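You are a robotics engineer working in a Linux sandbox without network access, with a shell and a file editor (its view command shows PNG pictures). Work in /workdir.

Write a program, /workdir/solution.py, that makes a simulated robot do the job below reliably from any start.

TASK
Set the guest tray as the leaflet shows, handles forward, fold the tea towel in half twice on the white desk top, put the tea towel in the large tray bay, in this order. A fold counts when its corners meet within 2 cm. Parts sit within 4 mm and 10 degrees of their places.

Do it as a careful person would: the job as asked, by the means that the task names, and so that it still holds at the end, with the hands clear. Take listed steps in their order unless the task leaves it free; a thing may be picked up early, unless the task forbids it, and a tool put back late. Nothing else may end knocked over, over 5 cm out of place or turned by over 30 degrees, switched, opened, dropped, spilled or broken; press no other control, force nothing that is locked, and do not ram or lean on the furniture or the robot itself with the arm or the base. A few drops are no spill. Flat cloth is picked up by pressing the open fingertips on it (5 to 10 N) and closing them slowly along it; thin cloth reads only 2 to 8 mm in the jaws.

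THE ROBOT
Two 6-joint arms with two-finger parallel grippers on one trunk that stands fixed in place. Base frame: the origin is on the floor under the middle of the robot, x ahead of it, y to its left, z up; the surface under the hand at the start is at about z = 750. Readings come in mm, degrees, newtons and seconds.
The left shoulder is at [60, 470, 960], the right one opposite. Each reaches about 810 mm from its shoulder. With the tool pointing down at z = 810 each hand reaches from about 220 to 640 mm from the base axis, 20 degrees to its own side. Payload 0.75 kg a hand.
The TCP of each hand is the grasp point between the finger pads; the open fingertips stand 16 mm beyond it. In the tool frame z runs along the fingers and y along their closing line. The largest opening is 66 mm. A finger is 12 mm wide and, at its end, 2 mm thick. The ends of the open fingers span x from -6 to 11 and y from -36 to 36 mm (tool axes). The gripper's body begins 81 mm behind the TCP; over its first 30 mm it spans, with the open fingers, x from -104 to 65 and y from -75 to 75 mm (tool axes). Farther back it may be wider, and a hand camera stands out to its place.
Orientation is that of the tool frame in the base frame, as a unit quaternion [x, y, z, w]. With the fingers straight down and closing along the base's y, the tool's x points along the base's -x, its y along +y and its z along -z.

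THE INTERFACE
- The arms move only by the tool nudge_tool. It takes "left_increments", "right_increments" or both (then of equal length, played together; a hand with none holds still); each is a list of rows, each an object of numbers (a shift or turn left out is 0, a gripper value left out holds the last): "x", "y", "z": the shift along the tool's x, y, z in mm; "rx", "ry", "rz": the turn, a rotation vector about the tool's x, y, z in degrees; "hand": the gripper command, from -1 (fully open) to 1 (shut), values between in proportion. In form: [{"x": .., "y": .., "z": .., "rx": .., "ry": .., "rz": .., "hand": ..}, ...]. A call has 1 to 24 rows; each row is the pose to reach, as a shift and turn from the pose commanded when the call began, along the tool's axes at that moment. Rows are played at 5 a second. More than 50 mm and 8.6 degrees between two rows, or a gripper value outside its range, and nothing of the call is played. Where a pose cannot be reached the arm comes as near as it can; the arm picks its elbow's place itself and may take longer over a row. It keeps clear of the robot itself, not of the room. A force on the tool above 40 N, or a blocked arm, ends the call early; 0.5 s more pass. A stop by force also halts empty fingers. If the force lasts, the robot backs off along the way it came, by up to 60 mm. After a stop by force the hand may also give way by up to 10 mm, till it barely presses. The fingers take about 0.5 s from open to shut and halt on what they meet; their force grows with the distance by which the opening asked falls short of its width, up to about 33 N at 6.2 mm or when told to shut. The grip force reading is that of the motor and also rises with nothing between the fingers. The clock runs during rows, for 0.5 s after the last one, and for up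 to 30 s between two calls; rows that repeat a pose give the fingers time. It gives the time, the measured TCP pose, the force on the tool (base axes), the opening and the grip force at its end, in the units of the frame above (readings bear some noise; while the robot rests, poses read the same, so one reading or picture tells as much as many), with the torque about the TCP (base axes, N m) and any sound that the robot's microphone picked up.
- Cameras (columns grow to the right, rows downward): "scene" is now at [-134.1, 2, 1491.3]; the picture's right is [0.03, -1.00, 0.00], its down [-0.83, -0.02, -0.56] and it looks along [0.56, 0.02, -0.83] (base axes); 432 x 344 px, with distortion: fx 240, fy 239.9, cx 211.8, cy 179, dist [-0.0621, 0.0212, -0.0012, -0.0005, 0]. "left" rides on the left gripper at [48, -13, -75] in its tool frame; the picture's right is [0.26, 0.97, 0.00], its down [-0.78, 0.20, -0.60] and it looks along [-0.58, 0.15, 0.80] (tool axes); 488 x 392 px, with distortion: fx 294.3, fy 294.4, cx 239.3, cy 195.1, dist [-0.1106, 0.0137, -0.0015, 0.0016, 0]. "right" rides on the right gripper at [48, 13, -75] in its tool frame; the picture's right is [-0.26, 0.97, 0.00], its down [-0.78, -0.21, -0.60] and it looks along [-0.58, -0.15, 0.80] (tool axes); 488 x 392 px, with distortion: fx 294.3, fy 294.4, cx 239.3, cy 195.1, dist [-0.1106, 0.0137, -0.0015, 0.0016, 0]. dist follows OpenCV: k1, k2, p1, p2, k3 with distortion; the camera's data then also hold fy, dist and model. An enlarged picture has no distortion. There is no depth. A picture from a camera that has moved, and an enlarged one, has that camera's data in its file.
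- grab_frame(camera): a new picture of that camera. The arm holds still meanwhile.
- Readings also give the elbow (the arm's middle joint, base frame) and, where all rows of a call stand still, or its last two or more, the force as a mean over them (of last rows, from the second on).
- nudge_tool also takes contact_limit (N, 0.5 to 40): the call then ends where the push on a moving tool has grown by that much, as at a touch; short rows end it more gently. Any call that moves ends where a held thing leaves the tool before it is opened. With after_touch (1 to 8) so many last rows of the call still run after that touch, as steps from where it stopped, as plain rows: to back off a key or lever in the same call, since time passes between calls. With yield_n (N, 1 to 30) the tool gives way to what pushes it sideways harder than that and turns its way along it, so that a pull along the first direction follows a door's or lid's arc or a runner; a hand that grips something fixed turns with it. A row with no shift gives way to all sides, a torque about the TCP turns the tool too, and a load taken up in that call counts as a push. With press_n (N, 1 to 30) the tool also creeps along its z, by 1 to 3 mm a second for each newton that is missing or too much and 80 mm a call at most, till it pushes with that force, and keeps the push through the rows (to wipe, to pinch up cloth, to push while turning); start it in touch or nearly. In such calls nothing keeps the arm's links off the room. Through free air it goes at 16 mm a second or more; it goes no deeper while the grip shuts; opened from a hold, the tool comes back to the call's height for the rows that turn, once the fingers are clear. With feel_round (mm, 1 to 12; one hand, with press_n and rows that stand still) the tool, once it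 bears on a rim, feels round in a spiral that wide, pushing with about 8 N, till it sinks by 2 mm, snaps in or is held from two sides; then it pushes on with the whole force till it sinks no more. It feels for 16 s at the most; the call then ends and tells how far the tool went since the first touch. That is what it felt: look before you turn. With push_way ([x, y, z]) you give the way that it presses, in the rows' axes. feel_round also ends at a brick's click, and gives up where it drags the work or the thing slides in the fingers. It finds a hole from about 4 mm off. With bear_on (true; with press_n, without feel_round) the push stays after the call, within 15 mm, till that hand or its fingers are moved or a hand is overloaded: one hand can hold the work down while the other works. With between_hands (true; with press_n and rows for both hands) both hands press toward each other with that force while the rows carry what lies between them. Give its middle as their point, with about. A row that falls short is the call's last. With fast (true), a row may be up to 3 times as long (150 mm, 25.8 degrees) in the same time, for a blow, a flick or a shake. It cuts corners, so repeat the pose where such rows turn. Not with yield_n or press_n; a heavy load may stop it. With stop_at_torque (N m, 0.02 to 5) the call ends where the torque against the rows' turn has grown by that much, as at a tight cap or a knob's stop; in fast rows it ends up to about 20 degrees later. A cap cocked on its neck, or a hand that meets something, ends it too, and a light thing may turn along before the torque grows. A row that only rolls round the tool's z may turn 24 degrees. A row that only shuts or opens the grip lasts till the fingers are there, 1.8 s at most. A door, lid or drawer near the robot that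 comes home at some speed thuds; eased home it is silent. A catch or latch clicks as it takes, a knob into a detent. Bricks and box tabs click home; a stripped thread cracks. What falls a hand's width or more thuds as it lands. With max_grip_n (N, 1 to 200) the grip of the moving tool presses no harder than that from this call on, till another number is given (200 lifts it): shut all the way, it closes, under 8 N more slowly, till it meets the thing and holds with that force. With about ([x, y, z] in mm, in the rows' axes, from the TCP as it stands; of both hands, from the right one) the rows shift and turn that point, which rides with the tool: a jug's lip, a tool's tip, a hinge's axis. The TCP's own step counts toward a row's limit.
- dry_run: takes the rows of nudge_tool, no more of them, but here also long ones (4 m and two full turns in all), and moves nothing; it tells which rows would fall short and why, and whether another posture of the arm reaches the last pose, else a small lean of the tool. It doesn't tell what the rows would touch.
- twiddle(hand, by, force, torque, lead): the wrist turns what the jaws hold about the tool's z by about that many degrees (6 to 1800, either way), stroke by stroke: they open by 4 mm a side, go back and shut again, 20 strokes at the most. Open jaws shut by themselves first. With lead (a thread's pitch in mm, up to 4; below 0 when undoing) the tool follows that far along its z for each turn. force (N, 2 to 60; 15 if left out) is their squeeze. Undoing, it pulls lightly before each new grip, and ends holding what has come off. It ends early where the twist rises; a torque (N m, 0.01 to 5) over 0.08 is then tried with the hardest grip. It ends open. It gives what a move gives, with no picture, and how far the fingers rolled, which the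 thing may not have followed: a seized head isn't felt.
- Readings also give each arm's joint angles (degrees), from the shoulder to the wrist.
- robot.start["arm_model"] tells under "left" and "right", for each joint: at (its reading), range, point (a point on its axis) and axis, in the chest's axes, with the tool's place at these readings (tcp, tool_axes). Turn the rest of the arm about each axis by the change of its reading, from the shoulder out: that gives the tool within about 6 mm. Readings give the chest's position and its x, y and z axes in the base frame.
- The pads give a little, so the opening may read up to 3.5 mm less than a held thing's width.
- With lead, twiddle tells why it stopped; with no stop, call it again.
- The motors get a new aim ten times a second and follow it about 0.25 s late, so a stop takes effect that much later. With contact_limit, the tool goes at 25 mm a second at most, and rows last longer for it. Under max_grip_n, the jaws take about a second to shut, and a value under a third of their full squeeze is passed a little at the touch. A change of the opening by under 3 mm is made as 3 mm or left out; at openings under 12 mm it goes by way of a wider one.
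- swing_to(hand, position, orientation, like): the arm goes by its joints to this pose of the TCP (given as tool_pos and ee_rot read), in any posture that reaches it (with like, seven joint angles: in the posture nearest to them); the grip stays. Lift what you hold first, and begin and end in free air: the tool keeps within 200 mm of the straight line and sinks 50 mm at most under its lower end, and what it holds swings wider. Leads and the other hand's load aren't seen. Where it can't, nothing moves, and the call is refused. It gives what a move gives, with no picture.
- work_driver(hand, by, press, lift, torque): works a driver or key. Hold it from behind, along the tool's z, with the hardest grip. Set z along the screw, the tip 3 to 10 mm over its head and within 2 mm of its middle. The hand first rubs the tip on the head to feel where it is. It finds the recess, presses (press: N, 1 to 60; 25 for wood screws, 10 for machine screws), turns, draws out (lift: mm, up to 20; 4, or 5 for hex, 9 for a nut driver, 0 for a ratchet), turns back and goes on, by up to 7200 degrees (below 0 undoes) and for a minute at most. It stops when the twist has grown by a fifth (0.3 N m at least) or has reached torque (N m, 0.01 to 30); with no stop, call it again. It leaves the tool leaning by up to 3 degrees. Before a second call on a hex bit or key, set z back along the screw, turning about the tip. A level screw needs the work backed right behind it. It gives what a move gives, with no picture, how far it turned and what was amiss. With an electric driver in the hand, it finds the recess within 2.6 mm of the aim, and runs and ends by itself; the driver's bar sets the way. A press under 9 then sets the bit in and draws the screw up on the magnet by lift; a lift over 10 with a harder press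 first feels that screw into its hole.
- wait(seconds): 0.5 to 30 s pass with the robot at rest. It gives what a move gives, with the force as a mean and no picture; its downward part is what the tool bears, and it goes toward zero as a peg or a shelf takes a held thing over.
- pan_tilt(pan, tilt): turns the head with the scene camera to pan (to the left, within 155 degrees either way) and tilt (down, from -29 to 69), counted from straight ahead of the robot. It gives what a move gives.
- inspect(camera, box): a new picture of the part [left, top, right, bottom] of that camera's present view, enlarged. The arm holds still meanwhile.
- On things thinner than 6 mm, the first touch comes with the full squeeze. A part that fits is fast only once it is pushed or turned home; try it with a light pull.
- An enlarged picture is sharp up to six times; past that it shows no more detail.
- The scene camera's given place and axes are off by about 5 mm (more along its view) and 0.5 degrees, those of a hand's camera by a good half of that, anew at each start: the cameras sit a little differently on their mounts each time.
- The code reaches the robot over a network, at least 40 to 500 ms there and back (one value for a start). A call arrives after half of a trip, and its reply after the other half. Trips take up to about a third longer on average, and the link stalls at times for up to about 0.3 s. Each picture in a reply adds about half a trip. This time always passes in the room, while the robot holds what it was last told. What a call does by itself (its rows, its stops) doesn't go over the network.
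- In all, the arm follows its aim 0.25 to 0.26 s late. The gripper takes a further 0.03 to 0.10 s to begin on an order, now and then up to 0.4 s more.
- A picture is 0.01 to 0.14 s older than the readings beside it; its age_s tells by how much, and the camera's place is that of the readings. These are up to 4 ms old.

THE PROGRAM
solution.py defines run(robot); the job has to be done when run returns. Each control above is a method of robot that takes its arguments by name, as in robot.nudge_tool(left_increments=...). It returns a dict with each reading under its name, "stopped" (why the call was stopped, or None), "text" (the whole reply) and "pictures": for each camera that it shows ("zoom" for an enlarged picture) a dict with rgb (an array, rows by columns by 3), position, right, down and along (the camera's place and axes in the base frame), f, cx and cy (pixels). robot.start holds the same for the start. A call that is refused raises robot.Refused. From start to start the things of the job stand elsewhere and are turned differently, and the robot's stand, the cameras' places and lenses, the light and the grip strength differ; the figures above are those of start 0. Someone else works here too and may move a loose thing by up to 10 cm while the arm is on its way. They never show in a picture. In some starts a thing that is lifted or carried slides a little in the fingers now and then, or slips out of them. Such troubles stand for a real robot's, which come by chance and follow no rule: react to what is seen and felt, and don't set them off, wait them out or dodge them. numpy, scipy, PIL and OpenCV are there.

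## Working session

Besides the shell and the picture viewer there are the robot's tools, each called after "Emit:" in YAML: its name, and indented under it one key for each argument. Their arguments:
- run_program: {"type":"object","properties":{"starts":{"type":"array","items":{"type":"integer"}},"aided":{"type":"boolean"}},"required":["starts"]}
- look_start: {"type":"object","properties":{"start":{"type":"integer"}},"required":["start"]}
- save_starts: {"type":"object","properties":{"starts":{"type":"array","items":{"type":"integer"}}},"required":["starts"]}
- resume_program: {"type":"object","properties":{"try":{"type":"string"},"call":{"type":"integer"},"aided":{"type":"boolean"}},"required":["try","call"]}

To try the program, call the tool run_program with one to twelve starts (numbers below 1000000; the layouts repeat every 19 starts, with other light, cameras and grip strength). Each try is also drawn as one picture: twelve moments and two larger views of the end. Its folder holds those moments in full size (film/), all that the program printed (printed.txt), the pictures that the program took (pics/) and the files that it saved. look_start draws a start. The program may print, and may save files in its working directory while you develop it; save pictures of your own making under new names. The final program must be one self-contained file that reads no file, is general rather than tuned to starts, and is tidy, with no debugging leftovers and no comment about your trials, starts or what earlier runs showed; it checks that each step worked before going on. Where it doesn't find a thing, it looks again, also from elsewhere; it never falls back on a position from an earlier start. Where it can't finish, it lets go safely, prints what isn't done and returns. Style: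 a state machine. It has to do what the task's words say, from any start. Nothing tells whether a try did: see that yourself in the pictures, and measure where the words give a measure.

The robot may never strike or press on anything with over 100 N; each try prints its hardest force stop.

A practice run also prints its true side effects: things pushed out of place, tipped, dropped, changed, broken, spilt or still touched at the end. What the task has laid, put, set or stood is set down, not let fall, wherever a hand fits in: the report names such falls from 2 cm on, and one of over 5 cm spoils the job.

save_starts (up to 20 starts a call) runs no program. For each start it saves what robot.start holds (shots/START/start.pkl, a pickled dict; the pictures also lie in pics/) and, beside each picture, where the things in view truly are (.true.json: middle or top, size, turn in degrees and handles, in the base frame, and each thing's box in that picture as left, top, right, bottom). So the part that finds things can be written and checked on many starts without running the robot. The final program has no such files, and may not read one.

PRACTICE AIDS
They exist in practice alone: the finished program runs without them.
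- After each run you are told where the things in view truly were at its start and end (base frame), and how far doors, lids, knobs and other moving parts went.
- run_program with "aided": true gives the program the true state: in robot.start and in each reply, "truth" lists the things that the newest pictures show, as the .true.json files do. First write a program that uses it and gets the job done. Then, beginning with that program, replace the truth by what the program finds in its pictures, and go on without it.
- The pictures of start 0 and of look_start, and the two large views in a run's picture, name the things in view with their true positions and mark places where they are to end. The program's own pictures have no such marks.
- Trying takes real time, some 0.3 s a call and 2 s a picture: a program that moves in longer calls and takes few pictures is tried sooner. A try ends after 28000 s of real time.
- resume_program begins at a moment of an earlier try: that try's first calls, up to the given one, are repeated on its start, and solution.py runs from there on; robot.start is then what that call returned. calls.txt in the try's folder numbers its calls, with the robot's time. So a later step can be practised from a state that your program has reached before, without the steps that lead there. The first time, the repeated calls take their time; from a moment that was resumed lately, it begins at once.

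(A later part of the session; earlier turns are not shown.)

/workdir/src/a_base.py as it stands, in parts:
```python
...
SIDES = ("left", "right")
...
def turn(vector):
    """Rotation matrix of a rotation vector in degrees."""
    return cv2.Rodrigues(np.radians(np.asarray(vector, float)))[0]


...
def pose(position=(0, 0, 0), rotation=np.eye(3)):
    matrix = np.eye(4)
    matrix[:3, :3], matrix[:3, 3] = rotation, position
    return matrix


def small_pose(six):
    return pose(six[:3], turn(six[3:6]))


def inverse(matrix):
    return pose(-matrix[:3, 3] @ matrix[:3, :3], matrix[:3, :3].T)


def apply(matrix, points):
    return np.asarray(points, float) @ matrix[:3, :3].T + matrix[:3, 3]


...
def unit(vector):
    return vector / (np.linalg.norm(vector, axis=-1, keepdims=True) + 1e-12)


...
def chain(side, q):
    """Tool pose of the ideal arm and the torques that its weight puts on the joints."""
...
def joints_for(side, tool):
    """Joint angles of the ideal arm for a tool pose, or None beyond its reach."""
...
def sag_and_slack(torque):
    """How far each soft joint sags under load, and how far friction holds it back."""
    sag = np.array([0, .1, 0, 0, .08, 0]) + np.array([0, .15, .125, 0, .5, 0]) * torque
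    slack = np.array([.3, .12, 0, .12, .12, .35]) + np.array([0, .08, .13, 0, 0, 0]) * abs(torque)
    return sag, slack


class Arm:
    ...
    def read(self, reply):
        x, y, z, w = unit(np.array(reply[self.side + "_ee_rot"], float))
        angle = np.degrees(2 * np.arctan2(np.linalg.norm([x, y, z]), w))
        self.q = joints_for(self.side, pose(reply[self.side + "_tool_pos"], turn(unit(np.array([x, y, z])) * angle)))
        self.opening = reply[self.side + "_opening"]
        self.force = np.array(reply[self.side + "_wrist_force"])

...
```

```bash
cd /workdir && cut -c1-210 runs/023_start0/dbg.txt | awk 'NR<62 || NR>190' | head -190
```

```text
   learn 4 scene 4 missed [] jump [0. 0. 0.] [0. 0. 0.] jit 0.0
   learn 6 scene 9 missed [] jump [0. 0. 0.] [0. 0. 0.] jit 0.2
   learn 9 left 4 missed [] jump [-7.9  8.   0.2] [-1.8 -1.5  2.8] jit 0.0
   learn 11 left 8 missed ['white cup'] jump [-3.4 -1.   0.9] [ 0.4  0.6 -0.6] jit 0.4
   learn 13 left 4 missed [] jump [ 3.7 -0.2  0.8] [ 0.  0. -0.] jit 0.3
   learn 15 left 4 missed [] jump [ 1.  -0.3  0.1] [-0.1  0.1  0.1] jit 0.5
   learn 17 left 4 missed [] jump [ 0.3 -0.   0.3] [-0.  -0.1 -0. ] jit 0.4
   learn 19 left 6 missed [] jump [ 0.2 -0.4  0.1] [ 0.1 -0.2 -0. ] jit 0.4
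   learn 21 left 11 missed ['white cup'] jump [1.1 0.3 0.3] [ 0.  -0.1 -0.1] jit 0.7
   learn 25 right 4 missed [] jump [-5.  -7.3  2.5] [ 2.2  2.2 -0.9] jit 0.1
   learn 27 right 5 missed [] jump [-0.9 -0.3 -0.4] [-0.3 -0.2 -0. ] jit 0.1
   learn 29 right 7 missed [] jump [ 5.1 -0.   0.5] [-0.2 -0.1 -0. ] jit 0.6
   learn 31 right 7 missed [] jump [-0.1 -0.2  0.1] [ 0.1  0.1 -0.1] jit 0.6
   learn 33 right 7 missed ['red holder'] jump [-0.3  0.6  0.2] [0.1 0.  0. ] jit 0.5
   learn 36 scene 4 missed [] jump [0. 0. 0.] [0. 0. 0.] jit 1.3
   learn 37 scene 8 missed [] jump [0. 0. 0.] [0. 0. 0.] jit 0.3
 plan red holder [ 457.2 -205.7  755.5] 89 cost 4.3 right lean 0 turn -50 to [345.5   0.3 755. ] 170
   learn 39 right 5 missed [] jump [-0.3 -0.3 -0.5] [ 0.  -0.1  0.1] jit 0.8
  look red holder est-true [-1.  -0.2 -0.4] handle -1 tilt true 0 est [ 0. -0.] z 756.0 votes 24.0
 plan red holder [ 457.  -205.7  755.6] 89 cost 4.2 right lean 0 turn -50 to [345.5   0.3 755. ] 170
    jaws 40 66 66.0
   learn 42 right 4 missed [] jump [-0.2 -0.2 -0.3] [-0.  -0.   0.1] jit 0.5
  look red holder est-true [-1.2 -0.3 -0.1] handle -1 tilt true 0 est [ 0.1 -0.5] z 756.0 votes 30.0
    settle 43 [ 0.2 -0.4  0.9] F [0.6 0.  1.6]
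    settle 44 [ 0.1 -0.1 -0.2] F [0.9 0.6 1. ]
    jaws 45 0 52.8
   learn 47 right 4 missed [] jump [-0.1 -0.1  0.3] [-0.1  0.   0. ] jit 0.6
  in hand rim [ 0.8 -0.9 -6.1] axis [  0.1  -1.  -57.3] h [-37.5  43.3  -0.8] est-true [-0.8  0.  -0.6] handle -1 tilt true 0 est [0.6 0.2] z 787.0 votes 1.8
   learn 49 right 1 missed [] jump [ 0.6  0.1 -0. ] [0. 0. 0.] jit 0.0
  in hand rim [ 0.5 -0.8 -4.3] axis [  2.2  -1.4 -57.2] h [-37.8  43.   -2.5] est-true [-1.9  2.5 -0.6] handle -2 tilt true 1 est [1.7 1.3] z 785.0 votes 2.5
    settle 53 [1.5 1.4 1.5] F [0.9 0.7 1. ]
    settle 55 [ 0.  -4.  -0.7] F [-1.1 -2.1 -0.2]
    jaws 56 66 65.8
   learn 59 right 2 missed [] jump [ 0.1  1.2 -0.1] [-0. -0. -0.] jit 0.2
  look red holder est-true [-1.1 -0.7  0.4] handle -1 tilt true 0 est [ 0.1 -0.1] z 755.0 votes 7.0
 plan red holder [346.3   1.1 755.4] 172 cost 0.6 left lean 10 turn 140 to [515.9 136.6 755. ] -180
   learn 64 left 8 missed [] jump [-1.2 -1.2  1.1] [-0.1  0.1 -0.1] jit 1.1
  look red holder est-true [-1.  -0.3  0. ] handle -1 tilt true 0 est [0.3 0.1] z 755.0 votes 7.0
 plan red holder [346.5   1.4 755. ] 172 cost 0.6 left lean 10 turn 140 to [515.9 136.6 755. ] -180
    jaws 65 66 66.0
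   learn 67 left 7 missed [] jump [-0.4 -0.3  0.3] [ 0.  0. -0.] jit 0.7
  look red holder est-true [-1.  -0.1  0. ] handle -1 tilt true 0 est [0.2 0. ] z 755.0 votes 8.5
    settle 69 [-0.1 -0.5  0.3] F [ 4.7 -7.4 -2.9]
    settle 70 [-0.3 -0.1  0.3] F [ 0.3 -0.1  0.6]
    jaws 71 0 53.0
   learn 73 left 4 missed [] jump [-0.1 -0.2  0.1] [0. 0. 0.] jit 0.4
  in hand rim [ 1.7  0.1 -5.4] axis [ -9.7   0.4 -56.5] h [ 43.4 -36.6  -7.7] est-true [-1.   0.3  0.5] handle -1 tilt true 0 est [0.  0.1] z 784.0 votes 4.8
   learn 75 left 3 missed [] jump [-0.3  0.1  0.1] [-0. -0. -0.] jit 1.0
  in hand rim [ 1.6  0.5 -5.1] axis [ -9.9   0.6 -56.4] h [ 43.1 -36.9  -7.9] est-true [ 0.7 -0.2  0.6] handle -0 tilt true 0 est [-0.2  0.4] z 784.0 votes 4.8
    settle 76 [0.5 0.4 0.8] F [-1.3  0.5  1.2]
    settle 78 [ 0.  -0.4  0.8] F [ 0.6 -0.6  2.9]
    jaws 79 66 66.0
   learn 82 left 2 missed [] jump [-0.4  0.2  0.1] [-0. -0. -0.] jit 0.6
  look red holder est-true [0.2 0.6 0.7] handle 1 tilt true 0 est [-0.2  0.1] z 755.0 votes 1.8
 plan yellow holder [ 292.3 -207.   754.6] 90 cost 5.1 right lean 0 turn 50 to [345.    0.5 755. ] 160
   learn 87 right 2 missed [] jump [ 0.2 -0.   0. ] [ 0.1  0.1 -0.1] jit 0.4
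  look yellow holder est-true [-1.8 -1.2 -1. ] handle 0 tilt true 0 est [-0. -0.] z 756.0 votes 15.3
 plan yellow holder [ 292.2 -206.7  755. ] 90 cost 5.1 right lean 0 turn 50 to [345.    0.6 755. ] 160
    jaws 88 66 65.8
   learn 90 right 2 missed [] jump [ 0.1 -0.1  0. ] [0. 0. 0.] jit 0.3
  look yellow holder est-true [-1.8 -1.4 -0.5] handle 0 tilt true 0 est [-0.  -0.2] z 756.0 votes 18.5
    settle 258 [-0.3 -0.   0.2] F [0.3 0.6 1.2]
    settle 259 [0.1 0.1 0.3] F [0.3 0.1 1.6]
    jaws 260 0 49.2
TROUBLE 261 the white cup slipped out of the fingers
    jaws 262 66 66.0
   learn 265 scene 8 missed [] jump [0. 0. 0.] [0. 0. 0.] jit 0.9
   learn 266 scene 3 missed [] jump [0. 0. 0.] [0. 0. 0.] jit 0.2
   learn 267 scene 1 missed [] jump [0. 0. 0.] [0. 0. 0.] jit 0.0
 plan white cup [ 558.6 -251.6  753.6] 0 cost 4.6 right lean 0 turn 170 to [344.3   0.7 755. ] 30
   learn 270 right 7 missed [] jump [-0.1  0.1 -0.1] [ 0. -0.  0.] jit 0.5
  look white cup est-true [-2.2 -2.6 -0.4] handle 177 tilt true 0 est [-0.  0.] z 756.0 votes 0.0
 plan white cup [ 556.8 -250.6  755.6] 0 cost 4.6 right lean 0 turn 170 to [344.3   0.7 755. ] 30
    jaws 271 66 66.0
   learn 273 right 4 missed [] jump [0.2 0.1 0. ] [-0. -0. -0.] jit 0.5
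  look white cup est-true [-2.3 -2.7 -0. ] handle 177 tilt true 0 est [-0.3  0.2] z 756.0 votes 0.0
    settle 274 [-0.1  0.4  0.2] F [0.8 0.8 1.3]
    settle 275 [0.1 0.3 0.1] F [1.9 0.4 0.9]
    jaws 276 0 47.5
TROUBLE 276 the jaws missed the white cup
    jaws 277 66 66.0
   learn 281 scene 8 missed [] jump [0. 0. 0.] [0. 0. 0.] jit 0.7
   learn 282 scene 4 missed [] jump [0. 0. 0.] [0. 0. 0.] jit 0.7
 plan blue holder [515.1 -73.8 755. ] -170 cost 1.9 right lean 10 turn -130 to [515.4 -73.1 755. ] -180
   learn 285 right 5 missed [] jump [0.2 0.1 0. ] [-0.  0.  0.] jit 0.5
  look blue holder est-true [-1.4 -1.6  0. ] handle 1 tilt true 0 est [0.2 0. ] z 755.0 votes 10.0
 plan blue holder [515.1 -73.8 755. ] -180 cost 2.1 right lean 19 turn -130 to [515.4 -73.1 755. ] -180
    jaws 286 66 66.0
   learn 288 right 3 missed [] jump [ 0.  -0.1  0.1] [ 0.  0. -0.] jit 0.4
  look blue holder est-true [-1.5 -1.7  0.2] handle 2 tilt true 0 est [0.2 0.2] z 755.0 votes 11.8
    settle 292 [-0.5 -0.4 -1.1] F [-4.6 -5.2 -0.4]
    settle 294 [-2.5  1.1  0.5] F [-4.  -3.5  0.7]
    jaws 295 0 52.8
   learn 297 right 3 missed ['green holder'] jump [-0.1  0.1 -0. ] [-0. -0.  0.] jit 0.5
  in hand rim [ 1.6 -1.6 -5.8] axis [-19.1  -3.9 -53.9] h [ 31.   46.  -14.3] est-true [-2.  -1.9  2.5] handle 1 tilt true 4 est [2.2 3.6] z 784.0 votes 7.0
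   learn 299 right 2 missed ['green ring', 'green holder'] jump [-0.1  0.2  0. ] [-0. -0.  0.] jit 0.7
  in hand rim [ 1.7 -1.7 -5.3] axis [-19.2  -3.7 -53.9] h [ 30.9  46.2 -14.1] est-true [-0.8 -2.1 -0.2] handle 1 tilt true 0 est [0.1 0.4] z 784.0 votes 6.9
    settle 303 [-0.   2.2  1.9] F [0.6 1.1 0.3]
    settle 304 [ 0.4  0.4 -0.8] F [-4.5 -4.9  0.6]
    jaws 305 66 65.5
   learn 308 right 3 missed [] jump [-0.1  0.2  0.1] [-0.  0. -0.] jit 0.7
  look blue holder est-true [-1.7 -1.8  0.5] handle -1 tilt true 0 est [0.2 0.1] z 755.0 votes 1.8
 plan white cup [ 556.8 -250.7  755.8] 0 cost 4.6 right lean 0 turn 170 to [344.3   0.6 755. ] 30
   learn 311 right 7 missed [] jump [ 0.  -0.4  0. ] [ 0.  -0.  -0.1] jit 1.5
  look white cup est-true [-1.4 -2.  -0.3] handle 179 tilt true 0 est [ 0.1 -0.1] z 756.0 votes 0.0
 plan white cup [ 556.6 -251.   755.7] 0 cost 4.6 right lean 0 turn 170 to [344.3   0.6 755. ] 30
    jaws 312 66 65.5
   learn 314 right 4 missed [] jump [ 0. -0. -0.] [ 0. -0. -0.] jit 0.4
  look white cup est-true [-1.8 -2.9  0. ] handle 179 tilt true 0 est [-0.1  0.1] z 756.0 votes 0.0
    settle 318 [ 0.7 -1.1 -0.9] F [-5.9 -2.   0.8]
    settle 319 [0.7 0.7 1. ] F [0.  0.8 1.8]
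    jaws 320 0 47.2
TROUBLE 320 the jaws missed the white cup
    jaws 321 66 65.8
   learn 325 scene 8 missed [] jump [0. 0. 0.] [0. 0. 0.] jit 0.4
   learn 326 scene 3 missed ['white cup'] jump [0. 0. 0.] [0. 0. 0.] jit 0.2
   learn 327 scene 2 missed [] jump [0. 0. 0.] [0. 0. 0.] jit 0.1
 plan white cup [ 555.6 -255.5  754. ] 0 cost 4.6 right lean 0 turn 170 to [344.3   0.6 755. ] 30
   learn 330 right 7 missed [] jump [-0.1  0.2 -0.2] [ 0.  -0.1 -0. ] jit 0.8
  look white cup est-true [-1.9 -2.6 -0.4] handle 178 tilt true 0 est [-0.  0.] z 756.0 votes 0.0
 plan white cup [ 554.1 -254.6  755.6] 0 cost 4.6 right lean 0 turn 170 to [344.3   0.6 755. ] 30
    jaws 331 66 65.8
   learn 333 right 4 missed [] jump [ 0.  -0.1  0.1] [ 0. -0. -0.] jit 0.3
  look white cup est-true [-1.9 -2.7 -0.2] handle 178 tilt true 0 est [-0. -0.] z 756.0 votes 0.0
    settle 336 [ 0.2 -0.3 -0.7] F [ 6.1  2.7 -2.6]
    settle 338 [-1.7  0.3 -0.1] F [-5.5 -2.4 -0.2]
    jaws 339 0 48.0
TROUBLE 339 the jaws missed the white cup
    jaws 340 66 66.0
   learn 344 scene 8 missed [] jump [0. 0. 0.] [0. 0. 0.] jit 0.4
   learn 345 scene 4 missed [] jump [0. 0. 0.] [0. 0. 0.] jit 0.3
END red holder est-true [-0.3 -0.7  0.2] handle -2 tilt true 0 est [0.1 0.2] z 755.0 votes 34.0
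END yellow holder est-true [-0.3 -1.2  0.1] handle 0 tilt true 0 est [ 0.1 -0. ] z 755.0 votes 38.9
END green holder est-true [-0.9 -1.2  0.1] handle -0 tilt true 0 est [ 0.1 -0. ] z 755.0 votes 67.7
END blue holder est-true [-1.6 -1.5  0. ] handle 13 tilt true 0 est [0.2 0. ] z 755.0 votes 6.2
END white cup est-true [-3.1 -1.8 -1. ] handle 178 tilt true 0 est [-0. -0.] z 756.0 votes 0.0
END white cup est-true [-2.6 -2.8 -0.9] handle -153 tilt true 0 est [-0.  0.] z 756.0 votes 0.0
END white cup est-true [-0.6 -0.7 -0.1] handle 179 tilt true 0 est [ 0.1 -0.3] z 756.0 votes 0.0
END white cup est-true [-3.2 -3.2 -1.1] handle 145 tilt true 0 est [-0. -0.] z 750.0 votes 0.0
```

```bash
cd /workdir && cut -c1-210 runs/023_start11/dbg.txt | tail -62
```

```text
  look yellow holder est-true [ 6.1 -7.6  0.3] handle -0 tilt true 0 est [-0.4 -0.1] z 755.0 votes 5.4
 plan green holder [ 525.8 -246.   755.6] -84 cost 3.3 right lean 27 turn -130 to [521.7  -5.  754.9] -178
   learn 143 right 8 missed ['white cup'] jump [ 0.3  0.6 -0.7] [ 0.1 -0.  -0.1] jit 1.3
  look green holder est-true [ 4.  -9.1 -0.2] handle -1 tilt true 0 est [ 0. -0.] z 756.0 votes 8.1
 plan green holder [ 525.7 -245.7  755.8] -84 cost 3.3 right lean 27 turn -130 to [521.7  -5.  754.9] -178
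    jaws 144 66 66.1
   learn 146 right 4 missed ['white cup'] jump [ 0.3  0.2 -0. ] [ 0.  0. -0.] jit 0.6
  look green holder est-true [ 4.  -9.2 -0.2] handle -1 tilt true 0 est [ 0.  -0.2] z 756.0 votes 8.1
    settle 147 [-0.2  0.1 -0.2] F [ 2.2 -0.2  1. ]
    settle 148 [ 0.1 -0.7  0. ] F [1.4 0.3 2.2]
    jaws 149 0 51.8
   learn 151 right 4 missed [] jump [ 0.4 -0.1  0.1] [ 0.1  0.  -0. ] jit 1.1
  in hand rim [ 0.3 -0.8 -7.9] axis [-26.3  -0.5 -50.9] h [ 32.1  44.3 -17.1] est-true [ 3.7 -8.3  0.4] handle -1 tilt true 0 est [-0.3 -0.4] z 788.0 votes 5.4
   learn 154 right 3 missed [] jump [-0.3  0.5 -0.1] [-0.1 -0.   0. ] jit 1.3
  in hand rim [ 0.8 -1.4 -7.7] axis [-26.5  -0.7 -50.8] h [ 32.7  43.6 -17.6] est-true [ 5.1 -8.8  0.8] handle -1 tilt true 1 est [-0.3  0.7] z 784.0 votes 6.0
    settle 158 [-0.3 -0.3 -0.4] F [-7.  -7.1  1.9]
    settle 160 [-0.7 -0.7 -2.4] F [-7.3 -6.6  6.4]
    jaws 161 66 65.8
   learn 164 right 3 missed [] jump [-0.1  0.2  0.3] [-0.  0. -0.] jit 0.9
  look green holder est-true [ 6.1 -7.5  4. ] handle -0 tilt true 3 est [ 2.7 -1.7] z 753.0 votes 1.0
TROUBLE 164 no grip was found for the blue holder
   learn 168 scene 7 missed [] jump [0. 0. 0.] [0. 0. 0.] jit 0.7
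   learn 169 scene 4 missed [] jump [0. 0. 0.] [0. 0. 0.] jit 0.3
TROUBLE 169 no grip was found for the blue holder
   learn 170 scene 7 missed [] jump [0. 0. 0.] [0. 0. 0.] jit 0.6
   learn 171 scene 4 missed [] jump [0. 0. 0.] [0. 0. 0.] jit 0.2
 plan red holder [515.1 133.4 755.1] 175 cost 1.5 left lean 10 turn 130 to [516.2 133.3 755. ] -178
   learn 174 left 4 missed [] jump [-0.  -0.  -0.1] [ 0. -0. -0.] jit 0.2
  look red holder est-true [ 6.6 -7.   0.2] handle -1 tilt true 0 est [0. 0.] z 755.0 votes 7.5
 plan red holder [515.1 133.4 755.2] -179 cost 1.7 left lean 10 turn 130 to [516.2 133.3 755. ] -178
    jaws 175 66 66.1
   learn 177 left 3 missed [] jump [-0.3  0.  -0.2] [-0. -0. -0.] jit 0.8
  look red holder est-true [ 6.7 -7.3  0. ] handle -1 tilt true 0 est [-0.5 -0. ] z 755.0 votes 13.5
    settle 181 [-2.1 -1.3  1.1] F [-5.5  2.8  1.4]
    settle 183 [-2.9 -0.  -1.5] F [-4.3  3.1  0.7]
    jaws 184 0 52.9
   learn 186 left 3 missed [] jump [-0.1  0.1 -0.1] [ 0. -0. -0.] jit 0.4
  in hand rim [ 4.   1.4 -3.8] axis [ -9.7   3.9 -56.3] h [ 34.3 -45.   -9. ] est-true [ 6.3 -8.7  2.9] handle -1 tilt true 4 est [-3.4  2.4] z 783.0 votes 6.8
   learn 188 left 3 missed [] jump [ 0.   0.1 -0. ] [-0. -0.  0.] jit 0.2
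  in hand rim [ 3.8  1.3 -3.7] axis [ -9.9   3.9 -56.3] h [ 33.9 -45.3  -9.1] est-true [ 6.6 -6.9  0.5] handle -1 tilt true 1 est [0.  0.4] z 785.0 votes 7.0
    settle 192 [ 0.7  0.2 -0.2] F [ 2.3 -0.9 -2.5]
    settle 193 [-1.1  0.3 -1. ] F [ 0.6 -0.4  5.8]
    jaws 194 66 65.8
   learn 197 left 4 missed [] jump [-0.1  0.1 -0.1] [-0. -0. -0.] jit 0.5
  look red holder est-true [ 6.3 -7.3  0.1] handle -1 tilt true 0 est [-0.3  0.2] z 755.0 votes 3.2
TROUBLE 197 no grip was found for the blue holder
   learn 201 scene 7 missed [] jump [0. 0. 0.] [0. 0. 0.] jit 0.6
   learn 202 scene 4 missed [] jump [0. 0. 0.] [0. 0. 0.] jit 0.1
TROUBLE 202 no grip was found for the blue holder
   learn 203 scene 7 missed [] jump [0. 0. 0.] [0. 0. 0.] jit 0.5
   learn 204 scene 4 missed [] jump [0. 0. 0.] [0. 0. 0.] jit 0.1
TROUBLE 204 no grip was found for the blue holder
   learn 205 scene 7 missed [] jump [0. 0. 0.] [0. 0. 0.] jit 0.4
   learn 206 scene 4 missed [] jump [0. 0. 0.] [0. 0. 0.] jit 0.1
END red holder est-true [ 6.3 -7.1  0.4] handle -11 tilt true 0 est [0.  0.1] z 755.0 votes 10.5
END yellow holder est-true [ 6.  -7.9  0.3] handle 1 tilt true 0 est [-0.  -0.1] z 755.0 votes 38.9
END green holder est-true [ 6.3 -6.9  3.4] handle 0 tilt true 3 est [ 2.5 -2. ] z 753.0 votes 16.0
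END blue holder est-true [ 3.3 -7.7 -0.8] handle -1 tilt true 0 est [ 0. -0.] z 756.0 votes 89.7
END white cup est-true [ 2.7 -9.3 -1.1] handle -180 tilt true 0 est [ 0. -0.] z 756.0 votes 0.0
END white cup est-true [ 2.5 -8.3 -1.6] handle 147 tilt true 0 est [-0. -0.] z 756.0 votes 0.0
END white cup est-true [-3.7 -5.   6.2] handle -67 tilt true 0 est [-0. -0.] z 750.0 votes 0.0
END white cup est-true [ 48.6 213.5 -17.5] handle -180 tilt true 0 est [0. 0.] z 756.0 votes 0.0
```

```bash
cd /workdir && grep -n "TROUBLE" -B6 runs/023_start0/dbg.txt | head -24 | cut -c1-200; python3 - <<'E'
import pickle,numpy as np,cv2
L=pickle.load(open('runs/023_start0/log.pkl','rb'))
for i in list(range(236,250))+list(range(258,264))+[275,276,277]:
    n,k,r=L[i]
    if n=='nudge_tool': print(i,{a:(b if 'inc' not in a else (len(b),b[-1].get('hand'))) for a,b in k.items()},r['right_opening'],r['right_finger_force'],r['right_wrist_force'],r['stopped'],r['text'][-150:].replace('\n',' ') if 'max_grip_n' in k else '')
    else: print(i,n)
E
```

```text
173-    jaws 236 66 66.0
174-   learn 238 right 3 missed ['white cup'] jump [ 0.  -0.2  0.1] [ 0. -0.  0.] jit 0.7
175-  look white cup est-true [-2.  -3.3  0.2] handle 175 tilt true 0 est [-0.3  0.1] z 756.0 votes 0.0
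176-    settle 242 [0.9 0.8 1.9] F [ 0.2 -0.4  1.8]
177-    settle 243 [ 0.6 -0.4  0. ] F [1.2 0.9 1.2]
178-    jaws 244 0 49.5
179:TROUBLE 245 the white cup slipped out of the fingers
--
188-    jaws 255 66 65.5
189-   learn 257 right 4 missed [] jump [ 0.1 -0.1  0.1] [ 0. -0.  0.] jit 0.3
190-  look white cup est-true [-1.6 -3.4  0.2] handle 176 tilt true 0 est [-0.3  0.2] z 756.0 votes 0.0
191-    settle 258 [-0.3 -0.   0.2] F [0.3 0.6 1.2]
192-    settle 259 [0.1 0.1 0.3] F [0.3 0.1 1.6]
193-    jaws 260 0 49.2
194:TROUBLE 261 the white cup slipped out of the fingers
--
203-    jaws 271 66 66.0
204-   learn 273 right 4 missed [] jump [0.2 0.1 0. ] [-0. -0. -0.] jit 0.5
205-  look white cup est-true [-2.3 -2.7 -0. ] handle 177 tilt true 0 est [-0.3  0.2] z 756.0 votes 0.0
206-    settle 274 [-0.1  0.4  0.2] F [0.8 0.8 1.3]
207-    settle 275 [0.1 0.3 0.1] F [1.9 0.4 0.9]
208-    jaws 276 0 47.5
209:TROUBLE 276 the jaws missed the white cup
--
236 {'right_increments': (1, -1.0)} 66.0 0.1 [7.2, 3.2, -0.8] None 
237 {'right_increments': (4, None)} 66.0 0.0 [0.6, 1.2, 1.6] None 
238 grab_frame
239 {'right_increments': (3, None)} 66.0 0.0 [1.2, -0.4, 2.3] None 
240 {'right_increments': (2, None)} 66.0 0.0 [6.7, 3.1, -1.3] None 
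241 {'right_increments': (2, None)} 66.0 0.0 [3.9, 1.2, -2.1] None 
242 {'right_increments': (2, None)} 66.0 0.0 [0.2, -0.4, 1.8] None 
243 {'right_increments': (4, None)} 66.0 0.0 [1.2, 0.9, 1.2] None 
244 {'right_increments': (2, 1.0), 'max_grip_n': 8} 49.5 6.4 [3.0, 1.3, 3.2] None s z of: [320.0, -30.0] chest position: [-0.1, -0.1, 959.9] chest axes: [[1.0, 0.0, 0.0], [0.0, 1.0, 0.0], [0.0, 0.0, 1.0]] head pan, tilt: [1.6, 56.1]
245 {'right_increments': (4, None)} 44.5 6.0 [0.5, -0.9, -2.5] None 
246 {'right_increments': (2, -1.0)} 65.5 0.0 [5.7, 2.7, -0.5] None 
247 {'right_increments': (16, None)} 65.5 0.0 [5.2, 0.9, 0.9] None 
248 {'right_increments': (16, None)} 65.5 0.0 [3.7, -0.3, 1.3] None 
249 inspect
258 {'right_increments': (3, None)} 65.5 0.1 [0.3, 0.6, 1.2] None 
259 {'right_increments': (4, None)} 65.5 0.0 [0.3, 0.1, 1.6] None 
260 {'right_increments': (2, 1.0), 'max_grip_n': 8} 49.2 5.2 [1.9, 1.0, 2.8] None s z of: [310.0, -30.0] chest position: [-0.1, -0.1, 959.9] chest axes: [[1.0, 0.0, 0.0], [0.0, 1.0, 0.0], [0.0, 0.0, 1.0]] head pan, tilt: [1.6, 56.1]
261 {'right_increments': (4, None)} 44.2 5.4 [1.0, 0.0, -1.9] None 
262 {'right_increments': (2, -1.0)} 66.0 0.1 [-0.1, 0.8, -2.1] None 
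263 {'right_increments': (16, None)} 66.0 0.1 [3.8, 0.8, 0.3] None 
275 {'right_increments': (4, None)} 66.0 0.0 [1.9, 0.4, 0.9] None 
276 {'right_increments': (2, 1.0), 'max_grip_n': 8} 47.5 4.7 [-1.0, -1.8, 1.2] None s z of: [310.0, -30.0] chest position: [-0.1, -0.1, 959.9] chest axes: [[1.0, 0.0, 0.0], [0.0, 1.0, 0.0], [0.0, 0.0, 1.0]] head pan, tilt: [1.6, 56.1]
277 {'right_increments': (2, -1.0)} 66.0 0.0 [-1.9, -1.8, 1.6] None 
```

View /workdir/runs/023_start0/film.png

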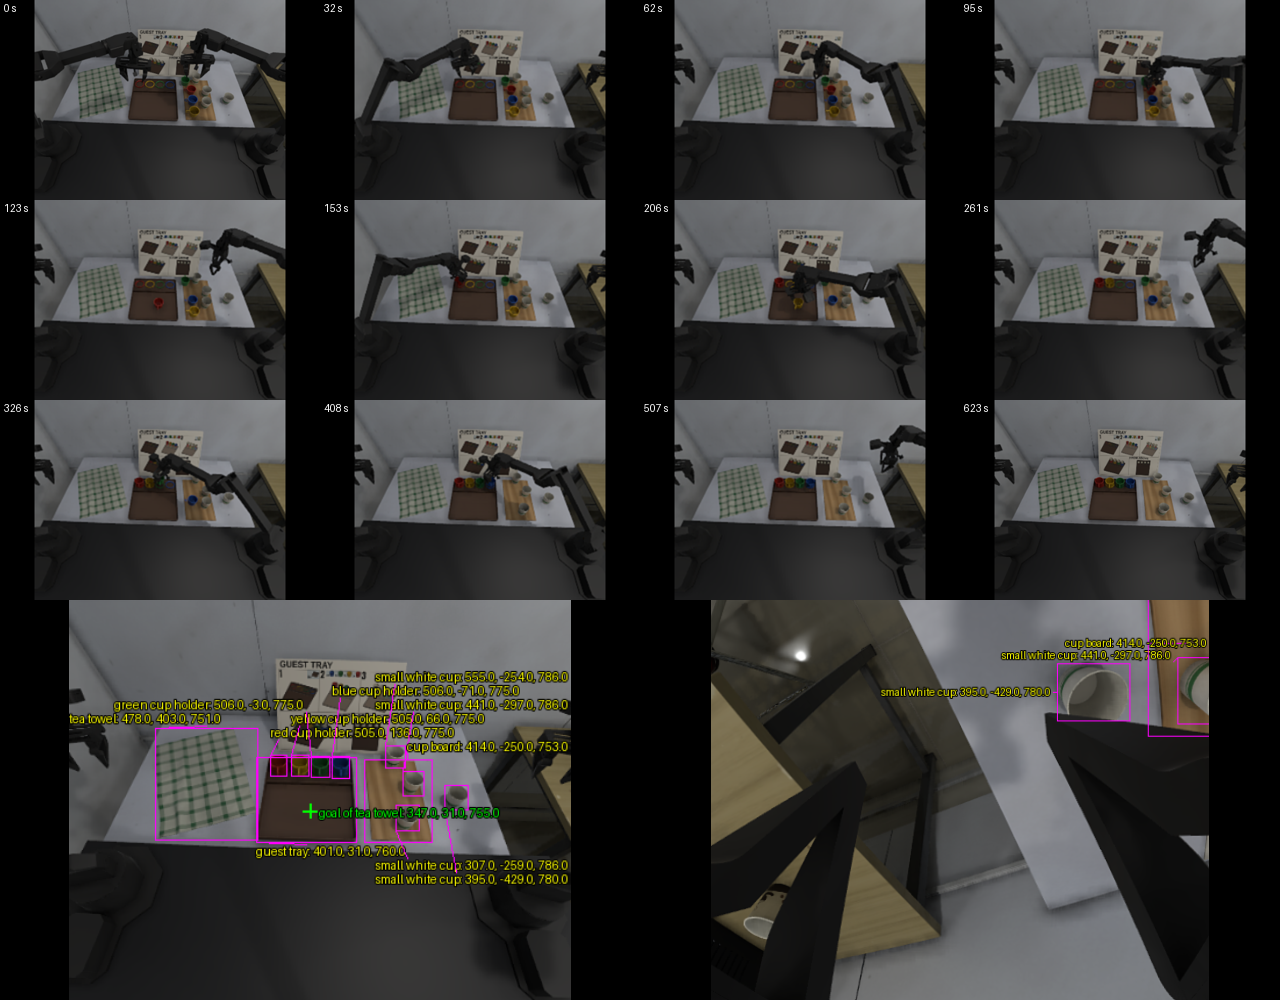

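```bash
cd /workdir && cat > an11.py <<'E'
import pickle,sys,glob
exec(open('src/a_base.py').read())
np.set_printoptions(linewidth=220, suppress=True, precision=2)
def rd(r,side):
    x,y,z,w=unit(np.array(r[side+'_ee_rot'],float)); a=np.degrees(2*np.arctan2(np.linalg.norm([x,y,z]),w))
    return pose(r[side+'_tool_pos'],turn(unit(np.array([x,y,z]))*a))
def series(d):
    L=pickle.load(open(d+'/log.pkl','rb')); cmd={s:rd(L[0][2],s) for s in SIDES}; out=[]
    for i,(n,k,r) in enumerate(L):
        if n!='nudge_tool': continue
        for s in SIDES:
            rows=k.get(s+'_increments')
            if not rows: continue
            qs=[joints_for(s,cmd[s])]
            for w in rows: T=cmd[s]@small_pose(np.array([w.get(a,0) for a in('x','y','z','rx','ry','rz')])); qs.append(joints_for(s,T))
            cmd[s]=T; out.append((i,s,qs,joints_for(s,rd(r,s)),k,r))
    return out
if __name__=='__main__':
    lo,hi=map(int,sys.argv[2:4]); prev={}
    for i,s,qs,q,k,r in series(sys.argv[1]):
        if lo<=i<=hi and qs[-1] is not None: print(i,s[0],len(qs)-1,'q',np.round(q[:3]),'dcmd',(qs[-1]-qs[0])[:5],'dq',(q-prev[s])[:5],'q-cmd',(q-qs[-1])[:5],'slack',sag_and_slack(chain(s,q)[1])[1][:3],'sag',sag_and_slack(chain(s,q)[1])[0][1:3])
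        prev[s]=q
E
python3 an11.py runs/023_start0 48 58; python3 an11.py runs/023_start0 289 305;  python3 an11.py runs/023_start11 178 194
```

```text
48 r 15 q [60. 47. 63.] dcmd [ 25.27  15.22 -25.71   0.37  11.19] dq [ 25.22  13.79 -25.72  -0.24  11.23] q-cmd [-0.15 -0.29  0.28 -0.26  0.33] slack [0.3  0.84 0.46] sag [1.45 0.44]
50 r 3 q [61. 48. 63.] dcmd [ 0.87  1.77 -0.02 -2.12 -1.1 ] dq [ 0.78  1.45 -0.25 -1.97 -1.47] q-cmd [-0.25 -0.61  0.04 -0.1  -0.04] slack [0.3  0.85 0.45] sag [1.46 0.44]
51 r 2 q [61. 49. 64.] dcmd [ 0.   -0.01  1.74 -0.   -0.  ] dq [ 0.03  0.28  1.44 -0.23  0.14] q-cmd [-0.22 -0.32 -0.25 -0.33  0.1 ] slack [0.3  0.84 0.45] sag [1.46 0.43]
52 r 2 q [61. 48. 63.] dcmd [ 0.05 -1.87 -1.69  0.02  0.02] dq [ 0.1  -0.28 -1.18 -0.03 -0.02] q-cmd [-0.18  1.26  0.26 -0.38  0.06] slack [0.3  0.85 0.45] sag [1.46 0.44]
53 r 2 q [61. 48. 64.] dcmd [ 0.02  1.75  1.42 -0.02 -0.04] dq [ 0.04  0.05  0.83  0.01 -0.08] q-cmd [-0.15 -0.44 -0.34 -0.35  0.02] slack [0.3  0.84 0.45] sag [1.46 0.43]
54 r 3 q [61. 50. 62.] dcmd [-0.69  1.36 -1.39  0.27 -0.88] dq [-0.29  1.78 -1.5   0.05  0.25] q-cmd [ 0.25 -0.03 -0.44 -0.58  1.15] slack [0.3  0.85 0.45] sag [1.47 0.43]
55 r 2 q [61. 50. 62.] dcmd [ 0.81  0.13 -0.    0.02  0.  ] dq [ 0.32  0.16 -0.28  0.23 -0.57] q-cmd [-0.24  0.   -0.72 -0.37  0.58] slack [0.3  0.85 0.45] sag [1.47 0.43]
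56 r 2 q [61. 50. 62.] dcmd [0. 0. 0. 0. 0.] dq [ 0.02 -0.    0.05 -0.   -0.04] q-cmd [-0.23 -0.   -0.67 -0.37  0.54] slack [0.3  0.85 0.45] sag [1.47 0.43]
57 r 4 q [61. 48. 62.] dcmd [-0.01 -3.91 -1.06  0.05  3.5 ] dq [ 0.05 -2.39 -0.35 -0.02  3.19] q-cmd [-0.17  1.52  0.04 -0.45  0.24] slack [0.3  0.85 0.46] sag [1.46 0.44]
58 r 2 q [61. 46. 61.] dcmd [-0.01 -1.9  -1.4   0.05  3.29] dq [ 0.04 -2.09 -1.24 -0.04  3.33] q-cmd [-0.12  1.33  0.2  -0.53  0.28] slack [0.3  0.84 0.46] sag [1.45 0.45]
289 r 3 q [41. 47. 66.] dcmd [-0.8   3.2   0.53  1.16 -2.16] dq [-0.19  1.57  0.53  0.85 -2.27] q-cmd [ 0.4  -0.07 -1.08 -0.29  0.79] slack [0.3  0.86 0.48] sag [1.49 0.47]
290 r 2 q [41. 47. 66.] dcmd [ 0.68 -1.87  0.11  0.03  0.01] dq [-0.01 -0.05  0.28  0.67 -0.18] q-cmd [-0.28  1.76 -0.9   0.35  0.6 ] slack [0.3  0.86 0.48] sag [1.48 0.46]
291 r 2 q [41. 47. 66.] dcmd [-0.68 -0.17  0.01 -0.02 -0.01] dq [-0.09 -0.5   0.41 -0.21 -0.32] q-cmd [ 0.31  1.42 -0.51  0.16  0.29] slack [0.3  0.86 0.48] sag [1.48 0.47]
292 r 2 q [41. 47. 66.] dcmd [ 0.67  1.94 -1.13  0.04 -0.01] dq [ 0.09  0.16 -0.24 -0.12 -0.05] q-cmd [-0.26 -0.36  0.38  0.01  0.25] slack [0.3  0.86 0.48] sag [1.48 0.47]
293 r 5 q [41. 49. 66.] dcmd [-0.    2.67  1.29  0.24 -2.46] dq [ 0.11  2.64  0.32  0.26 -2.41] q-cmd [-0.15 -0.38 -0.59  0.02  0.31] slack [0.3  0.86 0.47] sag [1.49 0.45]
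294 r 2 q [41. 50. 66.] dcmd [-0.72  0.06 -1.02 -0.03 -0.01] dq [-0.43  0.41 -0.68  0.31  0.37] q-cmd [ 0.14 -0.03 -0.26  0.37  0.68] slack [0.3  0.87 0.47] sag [1.5  0.46]
295 r 2 q [41. 50. 65.] dcmd [0. 0. 0. 0. 0.] dq [ 0.06  0.07 -0.19 -0.28 -0.07] q-cmd [ 0.21  0.04 -0.45  0.09  0.61] slack [0.3  0.87 0.47] sag [1.5  0.46]
296 r 4 q [41. 47. 65.] dcmd [ 0.01 -4.43 -1.   -0.54  3.92] dq [-0.   -2.85 -0.59 -0.65  3.58] q-cmd [ 0.2   1.62 -0.04 -0.02  0.27] slack [0.3  0.86 0.49] sag [1.49 0.47]
298 r 2 q [42. 46. 67.] dcmd [ 2.16 -0.64  2.76 -4.04 -2.78] dq [ 1.64 -0.57  1.69 -3.2  -2.21] q-cmd [-0.33  1.69 -1.12  0.82  0.85] slack [0.3  0.86 0.48] sag [1.48 0.47]
300 r 3 q [42. 48. 67.] dcmd [-0.77  3.12  0.64 -0.54 -2.35] dq [-0.1   1.35  0.78 -1.48 -2.37] q-cmd [ 0.34 -0.08 -0.98 -0.12  0.83] slack [0.3  0.86 0.48] sag [1.48 0.46]
301 r 2 q [42. 48. 67.] dcmd [ 0.82  0.03 -1.06  0.03 -0.01] dq [ 0.16  0.09 -0.19  0.27 -0.34] q-cmd [-0.32 -0.02 -0.11  0.12  0.5 ] slack [0.3  0.86 0.48] sag [1.49 0.46]
302 r 2 q [42. 48. 67.] dcmd [ 0.   -1.87  1.25  0.    0.04] dq [ 0.05 -0.19  0.21  0.26  0.18] q-cmd [-0.27  1.66 -1.16  0.38  0.64] slack [0.3  0.86 0.48] sag [1.48 0.46]
303 r 2 q [42. 48. 68.] dcmd [-0.75  1.79  0.03 -0.03 -0.02] dq [-0.2   0.05  0.42 -0.33 -0.27] q-cmd [ 0.27 -0.08 -0.76  0.08  0.39] slack [0.3  0.86 0.48] sag [1.48 0.46]
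304 r 3 q [42. 49. 68.] dcmd [-0.05  1.26 -1.28  1.05 -0.94] dq [-0.01  1.1  -0.21  0.64 -0.86] q-cmd [ 0.31 -0.25  0.31 -0.33  0.47] slack [0.3  0.86 0.47] sag [1.49 0.45]
305 r 2 q [42. 49. 67.] dcmd [0. 0. 0. 0. 0.] dq [ 0.02  0.07 -0.13  0.07 -0.18] q-cmd [ 0.33 -0.18  0.18 -0.26  0.28] slack [0.3  0.86 0.47] sag [1.49 0.46]
178 l 3 q [-36.  45.  68.] dcmd [ 0.71  1.37  0.45 -1.17 -2.28] dq [ 0.15  1.74  0.01 -1.01 -1.67] q-cmd [-0.39 -0.3  -0.38 -0.01  0.61] slack [0.3  0.83 0.46] sag [1.43 0.44]
179 l 2 q [-35.  45.  68.] dcmd [-0.01 -1.82 -0.94 -0.02 -0.01] dq [ 0.16 -0.18 -0.33 -0.41 -0.24] q-cmd [-0.22  1.33  0.23 -0.4   0.37] slack [0.3  0.83 0.46] sag [1.44 0.44]
180 l 2 q [-36.  45.  69.] dcmd [-0.65 -0.04  1.39 -0.02  0.  ] dq [-0.25 -0.16  0.67 -0.08 -0.16] q-cmd [ 0.18  1.21 -0.49 -0.46  0.21] slack [0.3  0.83 0.46] sag [1.43 0.44]
181 l 2 q [-35.  45.  68.] dcmd [ 0.82  1.7  -0.95  0.02 -0.02] dq [ 0.43  0.43 -0.58  0.07  0.29] q-cmd [-0.21 -0.06 -0.12 -0.42  0.51] slack [0.3  0.83 0.46] sag [1.44 0.44]
182 l 5 q [-36.  47.  70.] dcmd [-0.96  1.99  2.33  0.57 -3.67] dq [-0.51  1.83  1.9   0.5  -3.66] q-cmd [ 0.24 -0.22 -0.55 -0.49  0.53] slack [0.3  0.83 0.44] sag [1.44 0.43]
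183 l 2 q [-35.  47.  69.] dcmd [ 0.68  0.13 -1.37  0.01 -0.01] dq [ 0.3   0.22 -0.91 -0.13 -0.03] q-cmd [-0.15 -0.13 -0.09 -0.64  0.5 ] slack [0.3  0.84 0.45] sag [1.44 0.43]
184 l 2 q [-35.  47.  69.] dcmd [0. 0. 0. 0. 0.] dq [-0.    0.01 -0.08  0.33 -0.  ] q-cmd [-0.15 -0.12 -0.18 -0.31  0.5 ] slack [0.3  0.84 0.45] sag [1.44 0.43]
185 l 4 q [-35.  44.  69.] dcmd [-0.02 -4.39 -1.06  0.12  4.  ] dq [ 0.01 -3.07 -0.26 -0.08  3.42] q-cmd [-0.12  1.2   0.63 -0.51 -0.09] slack [0.3  0.83 0.46] sag [1.43 0.44]
187 l 2 q [-38.  45.  68.] dcmd [-2.42  2.17 -0.82  5.    0.3 ] dq [-2.21  0.54 -1.01  4.74  0.59] q-cmd [ 0.09 -0.43  0.43 -0.77  0.2 ] slack [0.3  0.83 0.46] sag [1.44 0.44]
189 l 3 q [-37.  46.  68.] dcmd [ 1.05  1.34  2.    0.29 -3.03] dq [ 0.82  1.63  0.69  0.08 -2.43] q-cmd [-0.14 -0.15 -0.88 -0.98  0.8 ] slack [0.3  0.84 0.45] sag [1.44 0.44]
190 l 2 q [-37.  46.  69.] dcmd [-0.98 -1.8   0.1  -0.01  0.  ] dq [-0.54 -0.06  0.24  0.21 -0.25] q-cmd [ 0.3   1.6  -0.74 -0.75  0.55] slack [0.3  0.83 0.45] sag [1.44 0.44]
191 l 2 q [-37.  46.  69.] dcmd [ 0.71 -0.19  0.08  0.02 -0.  ] dq [ 0.2  -0.19  0.07  0.12  0.03] q-cmd [-0.22  1.6  -0.76 -0.64  0.58] slack [0.3  0.83 0.45] sag [1.44 0.44]
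192 l 2 q [-37.  46.  69.] dcmd [-0.73  0.01 -0.02 -0.02  0.01] dq [-0.23  0.01 -0.05  0.13  0.18] q-cmd [ 0.28  1.59 -0.79 -0.49  0.75] slack [0.3  0.83 0.45] sag [1.44 0.44]
193 l 3 q [-37.  47.  69.] dcmd [ 0.79  2.78  0.44 -0.5  -1.78] dq [ 0.29  1.05  0.38 -0.47 -1.87] q-cmd [-0.22 -0.14 -0.85 -0.46  0.66] slack [0.3  0.84 0.45] sag [1.44 0.43]
194 l 2 q [-37.  47.  69.] dcmd [0. 0. 0. 0. 0.] dq [-0.06 -0.07  0.29  0.33 -0.28] q-cmd [-0.28 -0.22 -0.56 -0.13  0.38] slack [0.3  0.84 0.45] sag [1.44 0.43]
```

```bash
cd /workdir && cat > an12.py <<'E'
exec(open('an11.py').read().split("if __name__")[0])
for d in sorted(glob.glob('runs/023_*')):
    prev={}; S=series(d); last={}
    for i,s,qs,q,k,r in S:
        if qs[-1] is not None and abs(qs[-1]-qs[0]).max()<1e-3 and k[s+'_increments'][-1].get('hand')==-1 and len(qs)==2: print(i,s[0],'dq',q-prev[s],'prev last step',last[s], 'dt',r['clock']-prev['t'])
        prev[s]=q; prev['t']=r['clock']
        if qs[-1] is not None: last[s]=qs[-1]-qs[-2]
    L=pickle.load(open(d+'/log.pkl','rb')); M={'left':[],'right':[]}
    for i,(n,k,r) in enumerate(L):
        if n=='nudge_tool': rr=r
        if n=='grab_frame': s=k['camera']; M[s].append(apply(inverse(rd(rr,s)),r['pictures'][s]['position']))
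    for s in M: print(s,np.std(M[s],0),abs(np.array(M[s])-np.median(M[s],0)).max(0))
E
python3 an12.py
```

```text
40 r dq [-0.   -0.02 -0.    0.05 -0.23 -0.02] prev last step [ 1.32  1.24 -0.97  0.02 -0.28  0.03] dt 2.3000000000000114
65 l dq [ 0.03  0.03 -0.06 -0.05 -0.13  0.15] prev last step [-1.25  0.92 -0.84  0.01 -0.24 -0.3 ] dt 2.5
88 r dq [ 0.08  0.06 -0.06 -0.14 -0.04  0.15] prev last step [ 1.26  0.51 -0.09  0.04 -0.42 -1.64] dt 2.3000000000000114
114 l dq [-0.06 -0.04  0.04  0.06 -0.11 -0.07] prev last step [-1.23  0.94 -0.86 -0.09 -0.24  0.15] dt 2.5
137 r dq [ 0.01  0.12 -0.24  0.    0.12 -0.15] prev last step [ 1.06  1.43 -1.52  0.02  0.08 -1.92] dt 2.3999999999999773
162 r dq [ 0.02 -0.05  0.04 -0.01  0.01  0.02] prev last step [ 0.09 -0.42  0.56 -0.34 -0.59 -2.55] dt 2.5
186 r dq [ 0.05 -0.15  0.34 -0.15 -0.28  0.2 ] prev last step [ 0.09 -1.25  1.98 -0.65  0.01  3.48] dt 2.400000000000034
210 r dq [-0.02 -0.2  -0.02  0.05 -0.03 -0.04] prev last step [-0.08 -0.68 -0.83  0.47  1.53 -2.04] dt 2.5
236 r dq [ 0.02 -0.18  0.19 -0.16 -0.05  0.05] prev last step [-0.4  -0.31  0.2  -0.07  0.37 -3.25] dt 2.5
255 r dq [ 0.01  0.07 -0.13 -0.    0.06  0.01] prev last step [ 0.67  1.01 -1.07  0.01  0.07 -2.33] dt 2.3999999999999773
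271 r dq [ 0.01  0.14 -0.19  0.    0.05 -0.11] prev last step [ 0.68  1.01 -1.08  0.    0.07 -2.32] dt 2.3999999999999773
286 r dq [-0.01  0.1  -0.24  0.    0.14 -0.01] prev last step [ 1.06  1.26 -1.34  0.08 -0.11 -0.25] dt 2.400000000000091
312 r dq [ 0.01 -0.12  0.07 -0.06 -0.05 -0.1 ] prev last step [-0.43 -0.12 -0.23 -0.04  0.86 -3.32] dt 2.400000000000091
331 r dq [ 0.01  0.12 -0.22  0.    0.1  -0.11] prev last step [ 0.68  0.98 -1.02  0.01  0.04 -2.33] dt 2.3999999999999773
left [0.26 0.23 0.25] [0.46 0.63 0.72]
right [0.42 0.38 0.41] [1.06 0.82 1.18]
43 r dq [ 0.03  0.09 -0.19 -0.03 -0.06 -0.07] prev last step [ 1.04  0.95 -0.73  0.02 -0.22 -1.94] dt 2.200000000000003
66 l dq [-0.    0.1  -0.16 -0.01  0.06  0.1 ] prev last step [-1.29  0.94 -0.82 -0.05 -0.29 -0.09] dt 2.4000000000000057
94 r dq [ 0.01 -0.02 -0.02  0.04 -0.08 -0.13] prev last step [ 1.35  0.56 -0.14  0.04 -0.43 -1.63] dt 2.3000000000000114
118 l dq [-0.    0.11 -0.22  0.    0.11 -0.01] prev last step [-1.28  0.95 -0.84 -0.09 -0.27  0.11] dt 2.3999999999999773
144 r dq [-0.03  0.44 -0.7   0.14  0.34 -0.14] prev last step [ 0.62  1.26 -1.3   0.4   0.34 -2.23] dt 2.3000000000000114
175 l dq [-0.01  0.19 -0.45  0.13  0.28 -0.11] prev last step [-1.09  1.27 -1.21 -0.11 -0.24  0.31] dt 2.1999999999999886
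left [0.31 0.23 0.32] [0.64 0.47 0.79]
right [0.33 0.36 0.42] [0.95 0.89 1.21]
```

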